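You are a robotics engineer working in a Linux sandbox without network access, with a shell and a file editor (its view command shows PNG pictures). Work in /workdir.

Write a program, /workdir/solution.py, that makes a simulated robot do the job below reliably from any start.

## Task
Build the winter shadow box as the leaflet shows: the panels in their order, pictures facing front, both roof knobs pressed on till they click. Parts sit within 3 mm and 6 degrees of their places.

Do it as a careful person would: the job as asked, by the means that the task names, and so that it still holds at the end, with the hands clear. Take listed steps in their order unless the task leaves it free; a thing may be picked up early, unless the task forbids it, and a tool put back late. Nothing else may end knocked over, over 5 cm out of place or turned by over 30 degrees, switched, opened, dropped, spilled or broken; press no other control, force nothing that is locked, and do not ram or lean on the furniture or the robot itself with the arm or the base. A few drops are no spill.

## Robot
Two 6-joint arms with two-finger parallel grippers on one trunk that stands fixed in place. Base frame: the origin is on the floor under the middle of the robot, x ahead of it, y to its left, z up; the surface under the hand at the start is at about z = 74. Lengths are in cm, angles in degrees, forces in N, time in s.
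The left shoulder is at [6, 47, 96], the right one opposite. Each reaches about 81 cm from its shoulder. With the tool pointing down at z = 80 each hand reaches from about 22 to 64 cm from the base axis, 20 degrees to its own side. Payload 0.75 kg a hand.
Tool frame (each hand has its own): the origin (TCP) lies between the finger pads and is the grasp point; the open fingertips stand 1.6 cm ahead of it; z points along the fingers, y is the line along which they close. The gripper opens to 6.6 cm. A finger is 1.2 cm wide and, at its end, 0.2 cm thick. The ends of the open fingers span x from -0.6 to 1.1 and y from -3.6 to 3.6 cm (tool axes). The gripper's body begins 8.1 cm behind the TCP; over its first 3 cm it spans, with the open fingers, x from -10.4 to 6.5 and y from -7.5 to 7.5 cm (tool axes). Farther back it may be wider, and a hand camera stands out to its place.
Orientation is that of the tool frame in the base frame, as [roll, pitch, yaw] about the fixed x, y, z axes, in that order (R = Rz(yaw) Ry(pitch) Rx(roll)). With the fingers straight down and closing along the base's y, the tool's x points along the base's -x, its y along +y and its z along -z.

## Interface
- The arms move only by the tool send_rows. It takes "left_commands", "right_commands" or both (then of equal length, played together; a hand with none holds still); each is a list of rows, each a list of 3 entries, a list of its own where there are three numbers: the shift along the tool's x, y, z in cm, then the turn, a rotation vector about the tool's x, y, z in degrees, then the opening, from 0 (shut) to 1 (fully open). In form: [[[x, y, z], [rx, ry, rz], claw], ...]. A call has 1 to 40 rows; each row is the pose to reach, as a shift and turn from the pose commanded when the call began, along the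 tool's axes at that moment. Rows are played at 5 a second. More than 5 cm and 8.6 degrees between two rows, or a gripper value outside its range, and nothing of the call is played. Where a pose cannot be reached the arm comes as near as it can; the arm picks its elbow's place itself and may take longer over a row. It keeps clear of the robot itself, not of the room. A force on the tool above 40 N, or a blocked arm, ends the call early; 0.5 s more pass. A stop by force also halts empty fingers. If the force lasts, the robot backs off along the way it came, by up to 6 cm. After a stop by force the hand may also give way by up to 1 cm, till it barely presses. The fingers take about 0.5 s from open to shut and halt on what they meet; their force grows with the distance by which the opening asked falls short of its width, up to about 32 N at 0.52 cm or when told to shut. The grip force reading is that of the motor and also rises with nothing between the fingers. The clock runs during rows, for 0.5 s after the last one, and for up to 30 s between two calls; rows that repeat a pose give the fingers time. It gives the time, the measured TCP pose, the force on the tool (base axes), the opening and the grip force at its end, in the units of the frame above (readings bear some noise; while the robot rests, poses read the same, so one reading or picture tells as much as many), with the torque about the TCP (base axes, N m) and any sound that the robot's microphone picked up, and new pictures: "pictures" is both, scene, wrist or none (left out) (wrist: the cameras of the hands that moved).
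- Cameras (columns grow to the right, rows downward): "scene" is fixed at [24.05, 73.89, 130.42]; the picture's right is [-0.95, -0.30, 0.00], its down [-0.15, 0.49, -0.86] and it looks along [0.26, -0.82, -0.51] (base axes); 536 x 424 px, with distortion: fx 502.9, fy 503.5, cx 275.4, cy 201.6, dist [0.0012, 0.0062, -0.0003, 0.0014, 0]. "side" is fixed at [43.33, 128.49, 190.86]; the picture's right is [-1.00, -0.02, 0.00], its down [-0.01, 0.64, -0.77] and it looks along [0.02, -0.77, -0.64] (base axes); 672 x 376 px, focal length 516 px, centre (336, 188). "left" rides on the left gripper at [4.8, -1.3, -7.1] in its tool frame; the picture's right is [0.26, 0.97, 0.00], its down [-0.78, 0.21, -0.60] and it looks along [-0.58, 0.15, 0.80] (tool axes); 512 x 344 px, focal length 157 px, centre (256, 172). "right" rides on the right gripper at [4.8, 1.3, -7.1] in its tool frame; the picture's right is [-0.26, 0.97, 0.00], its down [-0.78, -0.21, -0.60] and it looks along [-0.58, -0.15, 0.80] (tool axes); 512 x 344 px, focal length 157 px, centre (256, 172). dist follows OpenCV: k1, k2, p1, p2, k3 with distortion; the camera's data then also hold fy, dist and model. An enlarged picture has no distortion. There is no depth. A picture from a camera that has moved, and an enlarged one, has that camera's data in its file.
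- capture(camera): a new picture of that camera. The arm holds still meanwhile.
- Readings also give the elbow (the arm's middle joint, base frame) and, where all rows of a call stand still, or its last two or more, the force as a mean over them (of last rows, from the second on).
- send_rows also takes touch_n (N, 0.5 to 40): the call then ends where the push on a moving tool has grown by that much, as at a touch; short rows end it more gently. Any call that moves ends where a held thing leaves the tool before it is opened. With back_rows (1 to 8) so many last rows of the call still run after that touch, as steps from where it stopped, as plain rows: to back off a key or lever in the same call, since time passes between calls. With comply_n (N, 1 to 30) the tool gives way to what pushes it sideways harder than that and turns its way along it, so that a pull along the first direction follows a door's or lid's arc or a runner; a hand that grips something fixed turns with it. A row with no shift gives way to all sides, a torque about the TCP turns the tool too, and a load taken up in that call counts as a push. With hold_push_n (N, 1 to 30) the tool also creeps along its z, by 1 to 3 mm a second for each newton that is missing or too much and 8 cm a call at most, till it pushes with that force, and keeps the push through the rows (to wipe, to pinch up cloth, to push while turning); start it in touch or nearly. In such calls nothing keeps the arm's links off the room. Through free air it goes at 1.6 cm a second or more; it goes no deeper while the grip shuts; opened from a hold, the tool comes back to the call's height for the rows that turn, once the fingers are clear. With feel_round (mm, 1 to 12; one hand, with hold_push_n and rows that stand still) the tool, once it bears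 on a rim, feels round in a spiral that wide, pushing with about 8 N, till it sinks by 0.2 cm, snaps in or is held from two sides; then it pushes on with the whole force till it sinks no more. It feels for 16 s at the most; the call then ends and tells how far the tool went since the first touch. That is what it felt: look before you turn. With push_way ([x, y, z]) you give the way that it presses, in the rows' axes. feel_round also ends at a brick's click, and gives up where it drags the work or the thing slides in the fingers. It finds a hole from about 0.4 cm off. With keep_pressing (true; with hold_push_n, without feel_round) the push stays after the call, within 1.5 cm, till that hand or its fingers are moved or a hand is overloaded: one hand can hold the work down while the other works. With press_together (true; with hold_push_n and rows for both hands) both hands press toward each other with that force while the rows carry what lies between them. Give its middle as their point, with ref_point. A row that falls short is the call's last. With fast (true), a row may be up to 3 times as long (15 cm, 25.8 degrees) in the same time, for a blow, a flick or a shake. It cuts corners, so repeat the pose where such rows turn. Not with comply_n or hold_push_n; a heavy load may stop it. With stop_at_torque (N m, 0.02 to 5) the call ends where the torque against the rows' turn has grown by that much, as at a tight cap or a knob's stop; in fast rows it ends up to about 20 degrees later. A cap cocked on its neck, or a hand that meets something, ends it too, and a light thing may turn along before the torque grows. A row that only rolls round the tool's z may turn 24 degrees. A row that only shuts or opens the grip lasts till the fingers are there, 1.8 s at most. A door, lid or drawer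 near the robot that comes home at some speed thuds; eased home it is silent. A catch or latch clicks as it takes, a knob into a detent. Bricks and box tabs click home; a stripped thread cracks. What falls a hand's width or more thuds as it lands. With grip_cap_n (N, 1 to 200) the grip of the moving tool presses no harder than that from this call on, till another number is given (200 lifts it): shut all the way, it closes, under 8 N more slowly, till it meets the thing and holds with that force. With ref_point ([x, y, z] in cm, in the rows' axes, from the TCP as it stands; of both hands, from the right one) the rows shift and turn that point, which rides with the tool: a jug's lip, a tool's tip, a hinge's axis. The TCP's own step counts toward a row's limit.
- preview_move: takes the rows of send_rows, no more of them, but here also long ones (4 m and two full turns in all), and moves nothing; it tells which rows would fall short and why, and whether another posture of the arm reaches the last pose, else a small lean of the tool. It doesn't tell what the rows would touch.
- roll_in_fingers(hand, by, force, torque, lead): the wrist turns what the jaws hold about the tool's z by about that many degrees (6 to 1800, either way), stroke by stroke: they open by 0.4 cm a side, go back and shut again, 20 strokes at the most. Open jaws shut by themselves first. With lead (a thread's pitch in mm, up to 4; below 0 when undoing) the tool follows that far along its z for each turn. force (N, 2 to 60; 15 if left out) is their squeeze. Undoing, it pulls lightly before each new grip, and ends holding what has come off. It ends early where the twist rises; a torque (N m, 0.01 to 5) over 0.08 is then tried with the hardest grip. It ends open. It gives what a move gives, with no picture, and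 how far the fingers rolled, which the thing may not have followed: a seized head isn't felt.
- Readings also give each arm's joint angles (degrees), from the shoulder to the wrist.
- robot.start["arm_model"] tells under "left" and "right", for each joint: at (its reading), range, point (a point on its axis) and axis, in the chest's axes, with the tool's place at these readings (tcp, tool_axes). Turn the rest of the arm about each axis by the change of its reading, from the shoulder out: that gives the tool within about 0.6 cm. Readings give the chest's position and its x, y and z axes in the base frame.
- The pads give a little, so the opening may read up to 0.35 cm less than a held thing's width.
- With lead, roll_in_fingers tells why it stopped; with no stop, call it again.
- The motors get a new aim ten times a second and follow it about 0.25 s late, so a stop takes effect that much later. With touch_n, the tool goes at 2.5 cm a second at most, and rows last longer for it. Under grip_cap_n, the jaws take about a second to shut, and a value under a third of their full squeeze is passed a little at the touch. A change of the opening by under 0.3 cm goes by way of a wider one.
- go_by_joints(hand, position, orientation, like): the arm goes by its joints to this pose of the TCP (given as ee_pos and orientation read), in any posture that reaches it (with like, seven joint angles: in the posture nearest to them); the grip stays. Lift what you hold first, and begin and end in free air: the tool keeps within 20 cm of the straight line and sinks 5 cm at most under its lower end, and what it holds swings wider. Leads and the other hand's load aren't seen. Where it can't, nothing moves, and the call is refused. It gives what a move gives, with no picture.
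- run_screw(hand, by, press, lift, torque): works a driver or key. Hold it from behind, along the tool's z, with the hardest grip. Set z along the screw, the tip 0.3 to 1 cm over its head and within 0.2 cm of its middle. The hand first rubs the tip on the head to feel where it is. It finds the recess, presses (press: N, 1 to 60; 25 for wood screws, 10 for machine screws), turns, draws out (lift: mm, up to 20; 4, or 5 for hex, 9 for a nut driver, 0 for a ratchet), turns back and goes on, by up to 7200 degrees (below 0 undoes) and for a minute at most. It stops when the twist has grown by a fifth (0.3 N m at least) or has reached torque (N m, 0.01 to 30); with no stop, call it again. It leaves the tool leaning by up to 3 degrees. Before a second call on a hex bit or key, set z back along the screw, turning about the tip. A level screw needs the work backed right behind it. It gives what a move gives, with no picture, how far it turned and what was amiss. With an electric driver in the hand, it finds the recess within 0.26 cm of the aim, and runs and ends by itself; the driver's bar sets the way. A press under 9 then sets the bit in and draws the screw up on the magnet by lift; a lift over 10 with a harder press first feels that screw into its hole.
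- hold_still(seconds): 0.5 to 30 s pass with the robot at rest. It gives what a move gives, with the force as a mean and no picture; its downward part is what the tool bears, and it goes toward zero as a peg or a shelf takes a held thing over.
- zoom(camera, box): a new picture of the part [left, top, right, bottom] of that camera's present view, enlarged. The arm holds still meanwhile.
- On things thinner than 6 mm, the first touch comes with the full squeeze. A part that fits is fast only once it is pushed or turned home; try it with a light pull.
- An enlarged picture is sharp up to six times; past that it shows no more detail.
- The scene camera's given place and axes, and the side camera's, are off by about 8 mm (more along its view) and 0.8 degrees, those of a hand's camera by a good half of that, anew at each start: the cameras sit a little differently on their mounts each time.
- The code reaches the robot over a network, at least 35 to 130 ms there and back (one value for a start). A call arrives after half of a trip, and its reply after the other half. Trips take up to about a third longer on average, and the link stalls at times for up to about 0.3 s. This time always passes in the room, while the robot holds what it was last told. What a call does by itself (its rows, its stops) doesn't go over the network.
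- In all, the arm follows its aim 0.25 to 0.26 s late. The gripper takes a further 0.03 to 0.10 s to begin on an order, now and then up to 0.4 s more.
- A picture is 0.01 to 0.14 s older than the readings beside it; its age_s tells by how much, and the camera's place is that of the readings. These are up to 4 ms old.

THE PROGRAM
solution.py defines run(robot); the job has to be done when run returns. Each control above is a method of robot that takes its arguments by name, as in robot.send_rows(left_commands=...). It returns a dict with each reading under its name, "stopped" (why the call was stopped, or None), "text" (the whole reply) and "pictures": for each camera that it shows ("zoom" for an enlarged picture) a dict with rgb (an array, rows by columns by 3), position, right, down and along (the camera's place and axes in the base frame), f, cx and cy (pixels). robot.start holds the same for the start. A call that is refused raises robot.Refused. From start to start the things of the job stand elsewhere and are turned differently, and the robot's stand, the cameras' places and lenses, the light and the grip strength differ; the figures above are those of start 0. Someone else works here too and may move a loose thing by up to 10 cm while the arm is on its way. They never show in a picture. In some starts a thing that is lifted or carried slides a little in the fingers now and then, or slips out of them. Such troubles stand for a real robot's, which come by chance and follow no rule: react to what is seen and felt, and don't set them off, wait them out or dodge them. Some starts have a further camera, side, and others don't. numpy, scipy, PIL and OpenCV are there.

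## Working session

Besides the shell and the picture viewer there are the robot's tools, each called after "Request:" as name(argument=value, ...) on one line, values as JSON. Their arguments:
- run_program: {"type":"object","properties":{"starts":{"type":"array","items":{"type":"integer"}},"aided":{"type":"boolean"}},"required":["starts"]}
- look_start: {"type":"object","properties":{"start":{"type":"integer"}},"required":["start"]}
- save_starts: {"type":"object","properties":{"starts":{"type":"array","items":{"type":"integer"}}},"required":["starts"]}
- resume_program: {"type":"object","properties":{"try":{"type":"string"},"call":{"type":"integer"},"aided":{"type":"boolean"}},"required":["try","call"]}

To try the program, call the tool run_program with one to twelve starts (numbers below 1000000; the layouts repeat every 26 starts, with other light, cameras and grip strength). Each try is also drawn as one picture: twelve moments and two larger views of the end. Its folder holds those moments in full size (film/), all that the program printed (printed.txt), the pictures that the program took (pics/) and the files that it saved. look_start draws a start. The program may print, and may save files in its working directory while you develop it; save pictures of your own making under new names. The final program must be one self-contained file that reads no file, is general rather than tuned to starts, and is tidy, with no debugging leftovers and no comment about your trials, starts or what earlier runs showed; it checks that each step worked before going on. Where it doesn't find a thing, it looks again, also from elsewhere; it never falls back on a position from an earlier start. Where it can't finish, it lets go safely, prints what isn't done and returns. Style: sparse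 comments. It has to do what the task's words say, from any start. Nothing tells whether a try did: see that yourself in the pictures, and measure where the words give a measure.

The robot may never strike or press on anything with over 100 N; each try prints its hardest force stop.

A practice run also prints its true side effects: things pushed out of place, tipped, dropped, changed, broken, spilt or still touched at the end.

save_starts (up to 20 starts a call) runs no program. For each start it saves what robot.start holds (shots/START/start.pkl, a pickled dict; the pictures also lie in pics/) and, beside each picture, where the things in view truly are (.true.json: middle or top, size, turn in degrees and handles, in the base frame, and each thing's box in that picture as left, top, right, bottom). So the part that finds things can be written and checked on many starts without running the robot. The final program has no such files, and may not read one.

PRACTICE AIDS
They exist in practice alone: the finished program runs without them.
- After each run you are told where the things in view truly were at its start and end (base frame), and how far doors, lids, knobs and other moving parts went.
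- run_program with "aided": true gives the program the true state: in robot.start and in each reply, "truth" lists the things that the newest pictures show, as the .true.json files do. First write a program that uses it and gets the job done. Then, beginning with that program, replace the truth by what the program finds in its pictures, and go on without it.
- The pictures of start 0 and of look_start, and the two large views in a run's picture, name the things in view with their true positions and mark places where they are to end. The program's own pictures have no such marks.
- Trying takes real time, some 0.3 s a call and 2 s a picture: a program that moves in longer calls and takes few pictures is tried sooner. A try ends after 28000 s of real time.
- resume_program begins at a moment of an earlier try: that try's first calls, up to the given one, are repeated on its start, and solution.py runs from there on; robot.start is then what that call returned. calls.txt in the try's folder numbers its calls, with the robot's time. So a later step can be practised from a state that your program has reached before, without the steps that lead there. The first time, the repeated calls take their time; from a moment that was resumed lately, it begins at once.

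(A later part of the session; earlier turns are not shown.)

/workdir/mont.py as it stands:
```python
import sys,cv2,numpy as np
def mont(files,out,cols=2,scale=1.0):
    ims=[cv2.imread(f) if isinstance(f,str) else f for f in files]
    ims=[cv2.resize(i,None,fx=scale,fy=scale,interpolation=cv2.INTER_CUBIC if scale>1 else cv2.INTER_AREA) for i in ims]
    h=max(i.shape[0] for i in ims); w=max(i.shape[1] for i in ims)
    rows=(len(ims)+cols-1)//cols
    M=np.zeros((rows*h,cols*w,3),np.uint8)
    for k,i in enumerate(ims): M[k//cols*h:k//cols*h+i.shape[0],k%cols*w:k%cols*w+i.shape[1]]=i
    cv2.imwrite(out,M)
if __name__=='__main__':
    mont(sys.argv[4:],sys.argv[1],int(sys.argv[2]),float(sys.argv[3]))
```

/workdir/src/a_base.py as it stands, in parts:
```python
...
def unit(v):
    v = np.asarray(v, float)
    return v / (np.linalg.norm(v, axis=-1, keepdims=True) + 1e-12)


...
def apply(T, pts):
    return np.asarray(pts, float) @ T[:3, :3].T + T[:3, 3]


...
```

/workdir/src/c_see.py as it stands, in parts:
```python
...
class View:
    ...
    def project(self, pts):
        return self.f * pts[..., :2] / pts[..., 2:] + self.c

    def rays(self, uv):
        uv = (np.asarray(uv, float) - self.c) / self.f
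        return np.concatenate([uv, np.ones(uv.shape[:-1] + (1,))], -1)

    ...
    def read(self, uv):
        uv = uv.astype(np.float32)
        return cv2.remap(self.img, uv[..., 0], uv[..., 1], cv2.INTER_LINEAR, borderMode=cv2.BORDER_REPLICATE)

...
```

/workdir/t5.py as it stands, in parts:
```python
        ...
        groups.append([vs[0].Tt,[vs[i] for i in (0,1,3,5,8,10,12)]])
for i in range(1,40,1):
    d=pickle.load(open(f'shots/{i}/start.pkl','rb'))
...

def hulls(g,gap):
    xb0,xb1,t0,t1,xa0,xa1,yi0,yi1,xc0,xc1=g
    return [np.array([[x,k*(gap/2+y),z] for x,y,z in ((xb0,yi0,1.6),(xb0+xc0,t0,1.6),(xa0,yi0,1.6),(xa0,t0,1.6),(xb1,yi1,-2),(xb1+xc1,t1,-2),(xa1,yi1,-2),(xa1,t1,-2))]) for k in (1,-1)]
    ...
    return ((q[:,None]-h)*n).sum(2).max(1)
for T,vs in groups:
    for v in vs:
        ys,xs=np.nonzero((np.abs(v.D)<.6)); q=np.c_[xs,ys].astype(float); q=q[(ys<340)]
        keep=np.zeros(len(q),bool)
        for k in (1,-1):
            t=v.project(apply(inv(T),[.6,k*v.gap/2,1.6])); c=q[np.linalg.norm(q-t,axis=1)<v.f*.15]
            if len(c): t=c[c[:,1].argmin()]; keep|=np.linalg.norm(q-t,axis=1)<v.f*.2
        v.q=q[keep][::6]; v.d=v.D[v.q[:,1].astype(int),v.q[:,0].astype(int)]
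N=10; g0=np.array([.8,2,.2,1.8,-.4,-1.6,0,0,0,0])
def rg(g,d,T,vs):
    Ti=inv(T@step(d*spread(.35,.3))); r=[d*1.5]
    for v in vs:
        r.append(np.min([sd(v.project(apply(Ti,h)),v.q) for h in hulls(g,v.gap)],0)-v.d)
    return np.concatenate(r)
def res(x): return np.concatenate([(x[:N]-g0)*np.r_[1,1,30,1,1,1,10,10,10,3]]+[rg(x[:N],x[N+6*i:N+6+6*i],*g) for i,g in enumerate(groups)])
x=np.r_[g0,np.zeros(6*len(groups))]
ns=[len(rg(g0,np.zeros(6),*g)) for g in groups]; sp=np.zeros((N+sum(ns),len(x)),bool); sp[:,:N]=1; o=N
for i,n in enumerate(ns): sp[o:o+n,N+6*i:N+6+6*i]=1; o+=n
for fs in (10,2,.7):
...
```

View /workdir/v/a.png

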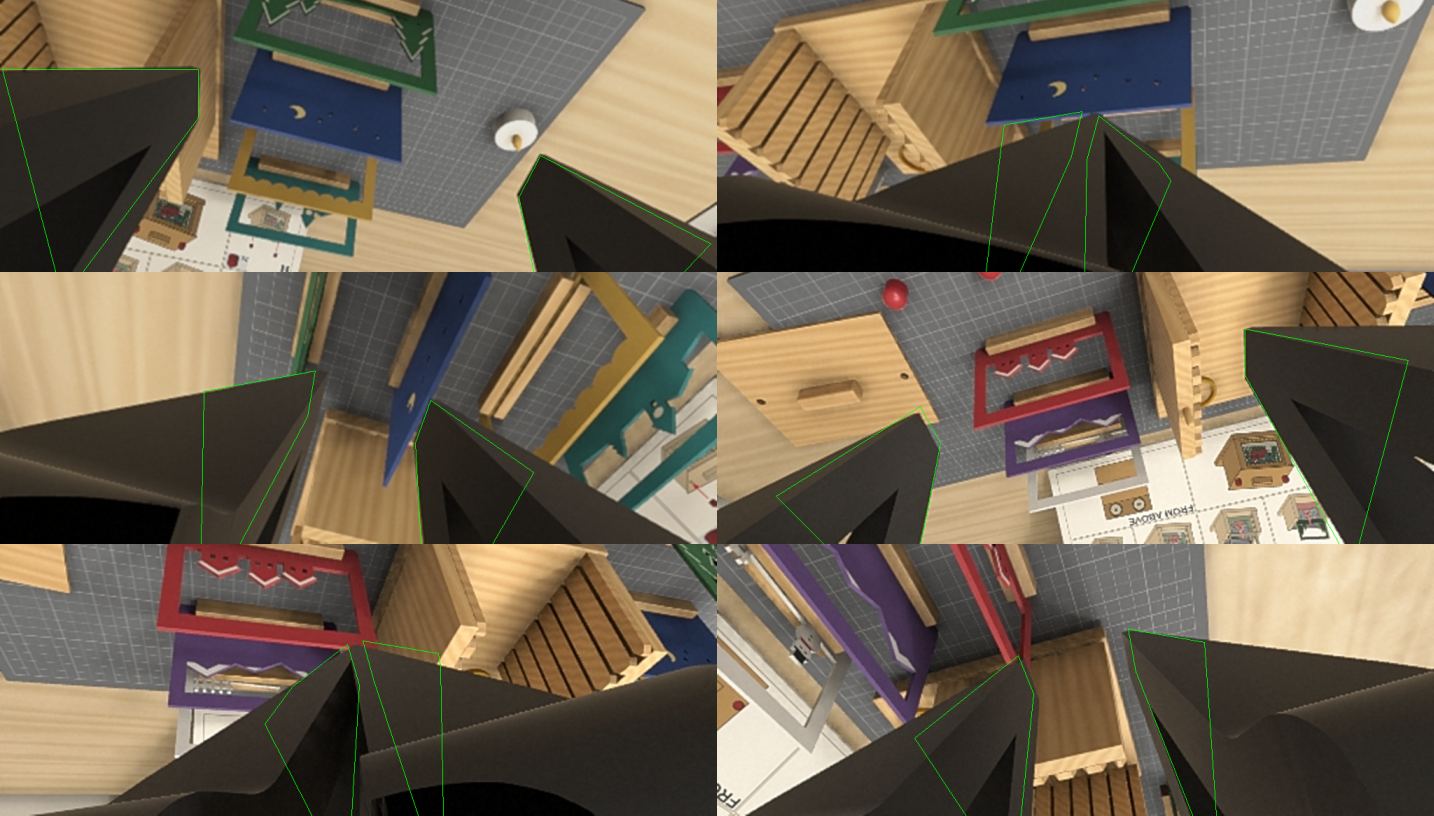

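```bash
cd /workdir; python3 - <<'E'
s=open('t5.py').read()
s=s[:s.index('def hulls')].replace('range(1,40,1)','range(0)')
s+='''
for T,vs in groups:
    Rc=T[:3,:3]; out={}
    for k in (1,-1):
        A=[];b=[];PL=[];PI=[];AB=[];bB=[]
        for v in vs:
            if v.gap<1: continue
            ys,xs=np.nonzero(np.abs(v.D)<.6); q=np.c_[xs,ys].astype(float); q=q[(ys<340)&(xs>2)&(xs<509)]
            d=v.rays(q)@Rc.T; t=v.project(apply(inv(T),[.8,k*v.gap/2,1.6])); t0=v.project(apply(inv(T),[.8,0,1.6]))
            # tip = extreme contour point
            side=(q[:,0]-t[0])*k>-min(40,abs(t[0]-t0[0])); c=q[side&(np.linalg.norm(q-t,axis=1)<70)]; tip=c[(c[:,1]+k*.7*c[:,0]).argmin()]
            r=np.linalg.norm(q-tip,axis=1); sel=q[(r>8)&(r<90)&((q[:,0]-tip[0])*k>0.6*r)]
            n=np.linalg.svd(v.rays(sel)@Rc.T)[2][-1]; o=np.array([0,-k*v.gap/2,0]); PL.append(np.r_[n,-n@o])
            sel=q[(r>3)&(r<18)&((q[:,0]-tip[0])*k<0.5*r)]; n2=np.linalg.svd(v.rays(sel)@Rc.T)[2][-1]
            u=unit(np.cross(n,n2)); M=np.eye(3)-np.outer(u,u); A.append(M); b.append(M@o)
        P=np.linalg.lstsq(np.vstack(A),np.concatenate(b),rcond=None); PL=np.array(PL); dr=np.linalg.svd(PL[:,:3])[2][-1]
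        print(k,'tip',np.round(P[0]+T[:3,3],2),np.round(P[1],4),'dir',np.round(dr/-dr[2],2))
'''
open('t6.py','w').write(s)
E
python3 t6.py; python3 - <<'E'
import cv2,numpy as np,sys
sys.path.insert(0,'/workdir')
from mont import mont
g=lambda f,b:cv2.resize((255*(cv2.imread(f)[b[1]:b[3],b[0]:b[2]]/255.)**.55).astype(np.uint8),None,fx=2.6,fy=2.6,interpolation=cv2.INTER_CUBIC)
mont([g('/workdir/runs/005_start8/pics/005_zoom.png',(160,130,400,370)),g('/workdir/runs/005_start19/pics/005_zoom.png',(110,110,400,330))],'/workdir/v/a.png',2,1)
E
```

```text
Traceback (most recent call last):
  File "/workdir/t6.py", line 30, in <module>
    d=v.rays(q)@Rc.T; t=v.project(apply(inv(T),[.8,k*v.gap/2,1.6])); t0=v.project(apply(inv(T),[.8,0,1.6]))
      ^^^^^^
AttributeError: 'V' object has no attribute 'rays'
```

View /workdir/v/a.png

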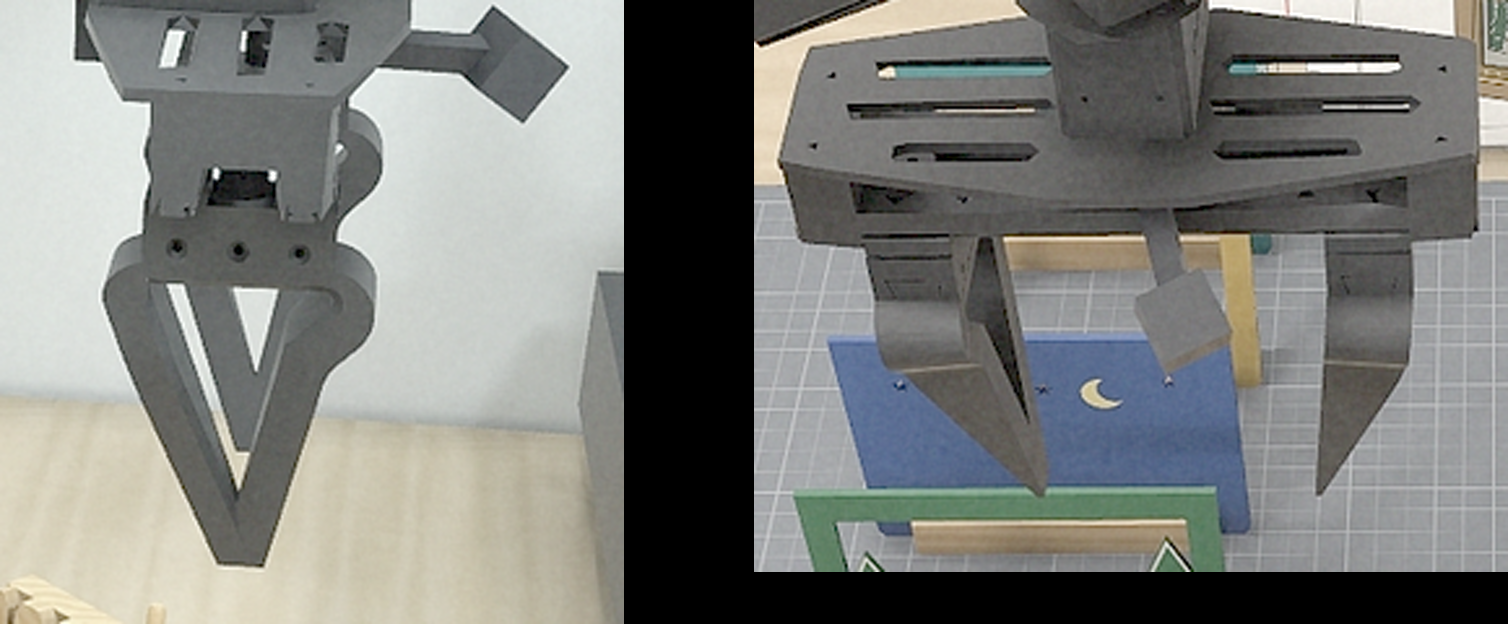

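```bash
cd /workdir && ls && wc -l src/* *.py
```

```text
dev.py
geo.py
mont.py
pics
runs
shots
solution.py
src
start0
t1.py
t2.py
t3.py
t4.py
t5.py
t6.py
tab.py
v
   69 src/a_base.py
   78 src/b_shapes.py
  329 src/c_see.py
   23 src/rec.py
   42 src/x_explore.py
   73 dev.py
   86 geo.py
   11 mont.py
  134 solution.py
   19 t1.py
    9 t2.py
   31 t3.py
   12 t4.py
   59 t5.py
   38 t6.py
   16 tab.py
 1029 total
```

```bash
cd /workdir && cat src/a_base.py src/b_shapes.py src/c_see.py
```

```text
import math

import cv2
import numpy as np
from scipy import ndimage
from scipy.spatial.transform import Rotation

X, Y, Z = np.eye(3)
SIDE = {"left": 1, "right": -1}


def unit(v):
    v = np.asarray(v, float)
    return v / (np.linalg.norm(v, axis=-1, keepdims=True) + 1e-12)


def rot(axis, deg):
    return cv2.Rodrigues(unit(axis) * math.radians(deg))[0]


def rotvec(R):
    return Rotation.from_matrix(R).as_rotvec()


def pose(p=(0, 0, 0), R=None):
    T = np.eye(4)
    T[:3, 3] = p
    if R is not None:
        T[:3, :3] = R
    return T


def inv(T):
    return pose(-T[:3, :3].T @ T[:3, 3], T[:3, :3].T)


def apply(T, pts):
    return np.asarray(pts, float) @ T[:3, :3].T + T[:3, 3]


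def step(v):
    """The pose made of a shift v[:3] and a rotation vector v[3:]."""
    return pose(v[:3], cv2.Rodrigues(np.asarray(v[3:], float))[0])


def twist(T):
    return np.r_[T[:3, 3], rotvec(T[:3, :3])]


def shifted(T, d):
    return pose(T[:3, 3] + np.asarray(d, float), T[:3, :3])


def apart(A, B):
    """Distance (cm) and angle (degrees) between two poses."""
    v = twist(inv(A) @ B)
    return np.linalg.norm(v[:3]), math.degrees(np.linalg.norm(v[3:]))


def between(A, B, s):
    return A @ step(s * twist(inv(A) @ B))


def yaw_of(T):
    return math.degrees(math.atan2(T[1, 0], T[0, 0]))


def wrap(deg):
    return (deg + 180) % 360 - 180


# ---------------------------------------------------------------- shapes (cm)

STEP, OUTLINE, GAP, LINE = range(4)


class Shape:
    """A thing's edges, to be matched in pictures, and its convex solids."""

    def __init__(self, convex=False, blur=0.03):
        self.edges, self.solids, self.corners = [], [], []
        self.convex, self.blur = convex, blur

    def edge(self, a, b, n1, n2, paint, kind=STEP, out=None):
        out = np.add(n1, n2) if out is None else out
        self.edges.append(np.r_[a, b, n1, n2, out, PAINTS.index(paint), kind])

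    def solid(self, lo, hi):
        self.hull([(x, y, z) for x in (lo[0], hi[0]) for y in (lo[1], hi[1]) for z in (lo[2], hi[2])])

    def hull(self, pts):
        """A solid from eight corners, ordered as those of a box."""
        pts, planes = np.array(pts, float), []
        for i, j, k in ((0, 1, 2), (4, 5, 6), (0, 1, 4), (2, 3, 6), (0, 2, 4), (1, 3, 5)):
            n = unit(np.cross(pts[j] - pts[i], pts[k] - pts[i]))
            n *= np.sign(n @ (pts[i] - pts.mean(0)))
            planes.append(np.r_[n, -(pts @ n).max()])
        self.solids.append(planes)
        self.corners.append(pts)

    def box(self, lo, hi, paint, radius=0.0, foot=True):
        lo, hi, E = np.minimum(lo, hi), np.maximum(lo, hi), np.eye(3)
        self.solid(lo + 0.3 * radius, hi - 0.3 * radius)
        mid, half = (lo + hi) / 2, (hi - lo) / 2 - radius
        turns = np.radians(np.linspace(0, 90, 4 if radius else 2))
        for i, j, k in ((0, 1, 2), (1, 2, 0), (2, 0, 1)):
            for u in (E[j], -E[j]):
                for v in (E[k], -E[k]):
                    if not foot and (u + v)[2] < 0:
                        continue
                    fan = [u * math.cos(t) + v * math.sin(t) for t in turns]
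                    for n1, n2 in zip(fan, fan[1:]):
                        c = mid + half * (u + v) + radius * unit(n1 + n2)
                        self.edge(c - half * E[i], c + half * E[i], n1, n2, paint, OUTLINE if radius else STEP)

    def lathe(self, x, y, profile, paint, n=32):
        """An upright round body from its (radius, height) profile, foot first."""
        def at(a, r, z):
            return np.array([x + r * math.cos(a), y + r * math.sin(a), z])

        d = np.diff(profile, axis=0)
        slopes = [(0, -1)] + [tuple(unit((dz, -dr))) for dr, dz in d] + [(0, 1)]
        h = math.pi / n
        for a in np.arange(n) * 2 * h:
            for i, (r, z) in enumerate(profile):
                n1, n2 = (at(a, *s) - (x, y, 0) for s in slopes[i:i + 2])
                self.edge(at(a - h, r, z), at(a + h, r, z), n1, n2, paint, OUTLINE)
                if i + 1 < len(profile):
                    n1, n2 = (at(a + s, *slopes[i + 1]) - (x, y, 0) for s in (-h, h))
                    self.edge(at(a, r, z), at(a, *profile[i + 1]), n1, n2, paint, OUTLINE)

    def circle(self, x, y, z, r, paint, kind, inward=False, n=32):
        for a in np.arange(n) * 2 * math.pi / n:
            u, t = np.array([math.cos(a), math.sin(a), 0]), np.array([-math.sin(a), math.cos(a), 0])
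            c, out = np.array([x, y, z]) + r * u, -u if inward else u
            e = t * r * math.pi / n
            self.edge(c - e, c + e, Z, Z if kind == GAP else out, paint, kind, out)

    def done(self):
        self.edges = np.array(self.edges).reshape(-1, 17)
        self.solids, self.corners = np.array(self.solids), np.array(self.corners)
        return self


def domed(r, z0, z1, rim):
    t = np.radians(np.linspace(0, 90, 5))
    return [(r, z0)] + list(zip(r - rim + rim * np.cos(t), z1 - rim + rim * np.sin(t)))


# ---------------------------------------------------------------- pictures

def hidden(pts, solids):
    """Which points lie behind one of the solids; both are given in the camera's frame."""
    if not len(solids) or not len(pts):
        return np.zeros(len(pts), bool)
    flat = solids.reshape(-1, 4).astype(np.float32)
    rate = (flat[:, :3] @ pts.T.astype(np.float32)).reshape(-1, 6, len(pts))
    rate[rate == 0] = 1e-9
    t = -flat[:, 3].reshape(-1, 6, 1) / rate
    enter = np.where(rate < 0, t, -np.inf).max(1)
    leave = np.where(rate > 0, t, np.inf).min(1)
    return ((enter < leave) & (enter < 0.998) & (leave > 0)).any(0)


def planes_in(T, solids, grow=0.0):
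    n = solids[..., :3] @ T[:3, :3].T
    return np.concatenate([n, (solids[..., 3] - n @ T[:3, 3] - grow)[..., None]], -1)


def outline(shape, T, view, spacing, margin):
    """Points on the edges that face the camera; T is the shape's pose in the camera's frame."""
    e = shape.edges
    to_eye = inv(T)[:3, 3] - (e[:, 0:3] + e[:, 3:6]) / 2
    d1, d2 = (to_eye * e[:, 6:9]).sum(1), (to_eye * e[:, 9:12]).sum(1)
    rim = (d1 > 0) != (d2 > 0)
    keep = np.flatnonzero(np.where(e[:, 16] == OUTLINE, rim, (d1 > 0) | (d2 > 0)))
    a, b = apply(T, e[keep, 0:3]), apply(T, e[keep, 3:6])
    pieces = np.ceil(np.linalg.norm(b - a, axis=1) / 1.5).astype(int)
    i = np.repeat(np.arange(len(a)), pieces)
    d = (b - a)[i] / pieces[i, None]
    a = a[i] + d * (np.arange(len(i)) - (np.cumsum(pieces) - pieces)[i])[:, None]
    ok = (a[:, 2] > 2) & (a[:, 2] + d[:, 2] > 2)
    a, d, k = a[ok], d[ok], keep[i][ok]
    ua, ub = view.project(a), view.project(a + d)
    ok = view.inside((ua + ub) / 2, margin + 60)
    a, d, k, run = a[ok], d[ok], k[ok], (ub - ua)[ok]
    length = np.linalg.norm(run, axis=1) + 1e-9
    ends = np.cumsum(length * np.where(e[k, 16] == LINE, 0.3, 1))
    s = np.arange(spacing / 2, ends[-1] if len(ends) else 0, spacing)
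    i = np.searchsorted(ends, s)
    pts = a[i] + d[i] * (1 - (ends[i] - s) / np.diff(ends, prepend=0)[i])[:, None]
    uv, k = view.project(pts), k[i]
    normal = run[i][:, ::-1] * (1, -1) / length[i, None]
    outward = view.project(pts + 0.01 * e[k, 12:15] @ T[:3, :3].T) - uv
    normal *= np.where((outward * normal).sum(1) < 0, -1, 1)[:, None]
    kind = np.where(rim[k] & (e[k, 16] == STEP), OUTLINE, e[k, 16]).astype(int)
    found = {"pts": pts, "uv": uv, "normal": normal, "paint": e[k, 15].astype(int), "kind": kind, "edge": k}
    return chosen(found, view.inside(uv, margin))


def chosen(samples, ok):
    return {k: v[ok] for k, v in samples.items()}


class View:
    """One picture, with the camera node that took it."""

    def __init__(self, pic, camera):
        self.camera, self.rgb, self.f = camera, pic["rgb"], pic["f"]
        self.c = np.array([pic["cx"], pic["cy"]]) - 0.5
        if pic.get("dist") is not None:
            K = np.array([[self.f, 0, self.c[0]], [0, self.f, self.c[1]], [0, 0, 1]])
            lens = K.copy()
            lens[1, 1] = pic.get("fy", self.f)
            self.rgb = cv2.undistort(self.rgb, lens, np.array(pic["dist"], float), None, K)
        self.img = self.rgb.astype(np.float32)
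        self.size = np.array(self.rgb.shape[1::-1])
        self.levels = {}

    def project(self, pts):
        return self.f * pts[..., :2] / pts[..., 2:] + self.c

    def rays(self, uv):
        uv = (np.asarray(uv, float) - self.c) / self.f
        return np.concatenate([uv, np.ones(uv.shape[:-1] + (1,))], -1)

    def inside(self, uv, margin=0):
        return ((uv > -margin) & (uv < self.size - 1 + margin)).all(-1)

    def read(self, uv):
        uv = uv.astype(np.float32)
        return cv2.remap(self.img, uv[..., 0], uv[..., 1], cv2.INTER_LINEAR, borderMode=cv2.BORDER_REPLICATE)

    def likeness(self, colours, paint):
        return likeness(colours / self.camera.tint, paint)

    def peaks(self, S, reach):
        """Offsets and strengths of the picture's edges along each sample's normal."""
        s = np.arange(-reach - 4, reach + 5)
        line = S["uv"][:, None] + S["normal"][:, None] * s[None, :, None]
        along = (S["normal"][:, ::-1] * (1, -1))[:, None]
        C = sum(self.read(line + a * along) for a in (-1.5, 0, 1.5)) / 3
        D, grey = ndimage.gaussian_filter1d(C, 0.8, axis=1, order=1), C.mean(2)
        level = ndimage.uniform_filter1d(grey, 5, axis=1)
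        ridge = np.maximum(3 * (ndimage.gaussian_filter1d(grey, 0.9, axis=1) - ndimage.gaussian_filter1d(grey, 2, axis=1)), 0)
        kind = S["kind"][:, None]
        g = np.select([kind == GAP, kind == LINE], [np.maximum(-D.mean(2), 0), ridge / 3], np.linalg.norm(D, axis=2) / 1.73)
        a, b, c = g[:, 3:-5], g[:, 4:-4], g[:, 5:-3]
        top = (b >= a) & (b > c)
        offset = s[4:-4] + np.where(top, (a - c) / (2 * (a - 2 * b + c) - 1e-9), 0)
        q = (b / (level[:, 4:-4] + 15)) ** 2
        strength = top * q / (q + np.where(kind == GAP, 0.04, 0.018) ** 2)
        paint = S["paint"][:, None]
        inner, outer = self.likeness(C[:, 2:-6], paint), self.likeness(C[:, 6:-2], paint)
        strength *= np.where((kind == OUTLINE) & (paint != WOOD), inner * (1 - 0.6 * outer), inner)
        return offset, strength

    def maps(self, level):
        """Edge strength by direction, and likeness to each paint, in a picture shrunk by 2**level."""
        if level not in self.levels:
            k = 2 ** level
            small = cv2.resize(self.img, None, fx=1 / k, fy=1 / k, interpolation=cv2.INTER_AREA)
            soft = cv2.GaussianBlur(small, (0, 0), 0.6)
            gx, gy = (cv2.Sobel(soft, cv2.CV_32F, *d, ksize=3) / 8 for d in ((1, 0), (0, 1)))
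            light = cv2.blur(soft.mean(2), (3, 3)) + 15
            xx, xy, yy = ((a * b).mean(2) / light ** 2 for a, b in ((gx, gx), (gx, gy), (gy, gy)))
            power, angle = (xx + yy) / (xx + yy + 0.045 ** 2), 0.5 * np.arctan2(2 * xy, xx - yy)
            edges = []
            for a in np.arange(8) * math.pi / 8:
                e = cv2.GaussianBlur(power * np.cos(angle - a) ** 8, (0, 0), 0.9)
                edges.append(e - 0.8 * cv2.GaussianBlur(e, (0, 0), 5))
            paints = [cv2.GaussianBlur(cv2.dilate(self.likeness(small, p).astype(np.float32), np.ones((3, 3))), (0, 0), 0.7)
                      for p in range(len(PAINTS))]
            self.levels[level] = [np.pad(np.array(m, np.float32), ((0, 0), (1, 1), (1, 1))) for m in (edges, paints)]
        return self.levels[level]

    def rough_score(self, uv, normal, paint, level):
        """How well each row of sample places (guesses x samples x 2) lies on edges of its paint."""
        edges, paints = self.maps(level)
        h, w = edges.shape[1:]
        at = (uv + 0.5) / 2 ** level + 1
        cell = np.clip(at[..., 1], 0, h - 1).astype(np.int32) * w + np.clip(at[..., 0], 0, w - 1).astype(np.int32)
        way = np.round(np.arctan2(normal[..., 1], normal[..., 0]) * 8 / math.pi).astype(np.int32) % 8
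        return (edges.ravel()[way * (h * w) + cell] * paints.ravel()[paint * (h * w) + cell]).sum(-1)


# ---------------------------------------------------------------- where things are

def adjoint(T):
    R, t = T[:3, :3], T[:3, 3]
    return np.block([[R, np.cross(t, R.T).T], [np.zeros((3, 3)), R]])


def spread(cm, deg):
    return np.r_[np.broadcast_to(cm, 3), np.radians(np.broadcast_to(deg, 3))]


class Node:
    """A pose relative to a parent; its uncertainty is a block of the belief's covariance."""

    def __init__(self, name, cols, shape=None):
        self.name, self.cols, self.shape = name, cols, shape
        self.T, self.parent, self.known = np.eye(4), None, False
        self.basis, self.tint = np.eye(6), np.ones(3, np.float32)

    def local(self, delta=None):
        return self.T if delta is None else self.T @ step(self.basis @ delta[self.cols])

    def world(self, delta=None):
        return self.parent.world(delta) @ self.local(delta) if self.parent else self.local(delta)

    def chain(self):
        return [self] + (self.parent.chain() if self.parent else [])

    def commit(self, delta):
        self.T = self.local(delta)


class Belief:
    """Poses of hands, cameras and things with one joint covariance, kept up from pictures."""

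    def __init__(self):
        self.nodes, self.P = [], np.zeros((0, 0))
        self.rng = np.random.default_rng(0)

    def room_for(self, n):
        self.P = np.pad(self.P, (0, n))
        return np.arange(len(self.P) - n, len(self.P))

    def add(self, name, shape=None):
        self.nodes.append(Node(name, self.room_for(6), shape))
        return self.nodes[-1]

    def put(self, node, T, sigma, parent=None):
        """Set a node anew; T is relative to the parent."""
        node.T, node.parent, node.known = T, parent, True
        self.P[node.cols], self.P[:, node.cols] = 0, 0
        self.loosen(node, sigma)

    def loosen(self, node, sigma):
        self.P[node.cols, node.cols] += np.square(sigma)

    def motion(self, node, other, delta=None, frame=None):
        """How the state moves node relative to other, as a twist in the given frame (other's own)."""
        if frame is None:
            frame = other.world(delta)
        B, back = np.zeros((6, len(self.P))), inv(frame)
        for sign, end in ((1, node), (-1, other)):
            for n in end.chain() if end else []:
                B[:, n.cols] += sign * adjoint(back @ n.world(delta)) @ n.basis
        return B

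    def doubt(self, node, other):
        """Standard deviations of node's pose relative to other, in node's axes."""
        B = self.motion(node, other, frame=node.world())
        return np.sqrt(np.diag(B @ self.P @ B.T))

    def hand_to(self, node, parent, sigma=0.0):
        """Let node ride with another parent from now on."""
        W = node.world()
        F = np.eye(len(self.P))
        F[node.cols] = self.motion(node, parent, frame=W)
        self.P = F @ self.P @ F.T
        node.T, node.parent = inv(parent.world()) @ W if parent else W, parent
        self.loosen(node, sigma)

    def commit(self, delta):
        for n in self.nodes:
            n.commit(delta)

    def tell(self, H, miss, sigma):
        """A linear measurement: H @ delta = miss, within sigma."""
        K = self.P @ H.T @ np.linalg.inv(H @ self.P @ H.T + np.diag(np.square(sigma)))
        self.P = self.P - K @ H @ self.P
        self.commit(K @ miss)

    def samples(self, view, things, delta, spacing=5, margin=-5, lines=True):
        back = inv(view.camera.world(delta))
        poses = {n: back @ n.world(delta) for n in self.nodes if n.shape and n.known}
        blocks = []
        for n, T in poses.items():
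            c = apply(T, n.shape.corners)
            uv = view.project(np.concatenate([c[..., :2], np.maximum(c[..., 2:], 0.01)], -1))
            seen = (c[..., 2].max(1) > 0) & (uv.max(1) > -margin - 5).all(1) & (uv.min(1) < view.size + margin + 5).all(1)
            blocks.append((n, planes_in(T, n.shape.solids[seen])))
        parts = []
        for i, n in enumerate(things):
            S = outline(n.shape, poses[n], view, spacing, margin)
            if not lines:
                S = chosen(S, S["kind"] != LINE)
            solids = [p - (0, 0, 0, -0.04 if m is n else m.shape.blur) for m, p in blocks if m is not n or not n.shape.convex]
            S["thing"] = np.full(len(S["uv"]), i)
            parts.append(chosen(S, ~hidden(S["pts"], np.concatenate(solids) if solids else [])))
        return {k: np.concatenate([p[k] for p in parts]) for k in parts[0]}

    def flow(self, view, things, delta, S, root):
        """Each sample's motion in the picture (samples x 2 x state), for the whitened state."""
        P = S["pts"]
        J = np.zeros((len(P), 2, root.shape[1]))
        g = np.concatenate([np.broadcast_to(np.eye(2), (len(P), 2, 2)), -P[:, :2, None] / P[:, 2:, None]], 2) * (view.f / P[:, 2:, None])
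        g = np.concatenate([g, np.cross(P[:, None], g)], 2)
        for i, n in enumerate(things):
            J[S["thing"] == i] = g[S["thing"] == i] @ (self.motion(n, view.camera, delta) @ root)
        return J

    def guesses(self, view, things, root):
        """A few states under which the things lie roughly on the picture's edges."""
        zero = np.zeros(root.shape[1])
        S = self.samples(view, things, None, 3, 30, lines=False)
        if len(S["uv"]) < 10:
            return [zero]
        S = chosen(S, np.unique(np.linspace(0, len(S["uv"]) - 1, 350).astype(int)))
        J = self.flow(view, things, None, S, root).reshape(-1, len(zero))
        _, size, axes = np.linalg.svd(J / math.sqrt(len(S["uv"])), full_matrices=False)
        if size[0] < 1.5:
            return [zero]
        k = min(9, max(1, (size > 0.5).sum()))
        size, axes = size[:k], axes[:k]
        J, uv = (J @ axes.T).T.astype(np.float32), S["uv"].astype(np.float32)
        top = int(np.clip(math.ceil(math.log2(size[0] / 9)), 0, 3))
        z = self.rng.normal(size=(4000 if size[0] > 5 else 1000, k)) * 1.25
        z[0] = 0
        for level in [top] + list(range(top, -1, -1)) + [0]:
            z = z.astype(np.float32)
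            score = view.rough_score(uv + (z @ J).reshape(len(z), -1, 2), S["normal"], S["paint"], level)
            score = score / len(uv) - 0.0008 * (z * z).sum(1)
            order, best = np.argsort(-score)[:400], []
            while len(order) and len(best) < 16:
                best.append(z[order[0]])
                order = order[np.linalg.norm((z[order] - best[-1]) * size, axis=1) > 2 * 2 ** level + 1]
            best = np.array(best)
            jitter = self.rng.normal(size=(len(best), 120, k)) * np.minimum(1.3 * 2 ** level / size, 0.8)
            jitter *= np.linspace(0, 1.3, 120)[:, None]
            z = (best[:, None] + jitter).reshape(-1, k)
        return [zero] + list(best[:5] @ axes)

    def refine(self, view, things, root, z, rounds):
        for sigma, lines in rounds:
            S = self.samples(view, things, root @ z, lines=lines)
            if len(S["uv"]) < 8:
                return None
            J = np.einsum("na,nak->nk", S["normal"], self.flow(view, things, root @ z, S, root))
            offset, strength = view.peaks(S, int(2 * sigma + 2.5))
            noise = 0.5 ** 2 + (0.02 * view.f / S["pts"][:, 2]) ** 2
            start, rows = z, np.arange(len(J))
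            for _ in range(3):
                miss = offset - (J @ (z - start))[:, None]
                fit = strength * np.exp(-0.5 * (miss / sigma) ** 2)
                pick = fit.argmax(1)
                fit, miss = fit[rows, pick], miss[rows, pick]
                total = np.bincount(S["thing"], fit, len(things))
                w = fit / noise * np.minimum(0.4, 80 / (total + 1))[S["thing"]]
                H = np.eye(len(z)) + J.T @ (J * w[:, None])
                z = z + np.linalg.solve(H, J.T @ (w * miss) - z)
        count = np.bincount(S["thing"], minlength=len(things))
        solid = S["kind"] != LINE
        return {"z": z, "H": H, "count": count, "each": total / np.maximum(count, 1), "share": fit.mean(),
                "S": S, "fit": fit, "merit": (fit - 0.3)[solid].sum() + (fit - 0.15)[~solid].sum() - z @ z}

    def match(self, view, things, need=0.45, least=25):
        """Fit things to a picture; the belief takes the fit if that share of their edges is found."""
        value, vector = np.linalg.eigh(self.P)
        root = vector[:, value > 1e-11] * np.sqrt(value[value > 1e-11])
        moving = np.concatenate([self.motion(n, view.camera) @ root for n in things])
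        _, size, axes = np.linalg.svd(moving, full_matrices=False)
        root = root @ axes[size > 1e-7].T
        rounds = ((3.5, False), (2, False), (1.5, True), (1.2, True))
        fits = [f for f in (self.refine(view, things, root, z, rounds) for z in self.guesses(view, things, root)) if f]
        best = max(fits, key=lambda f: f["merit"], default=None)
        best = best and self.refine(view, things, root, best["z"], ((1.5, True), (1.2, True)))
        self.last = best
        if not best or best["share"] < need or best["count"].sum() < least:
            return None
        self.P = self.P - root @ (np.eye(len(best["z"])) - np.linalg.inv(best["H"])) @ root.T
        self.commit(root @ best["z"])
        return best
```

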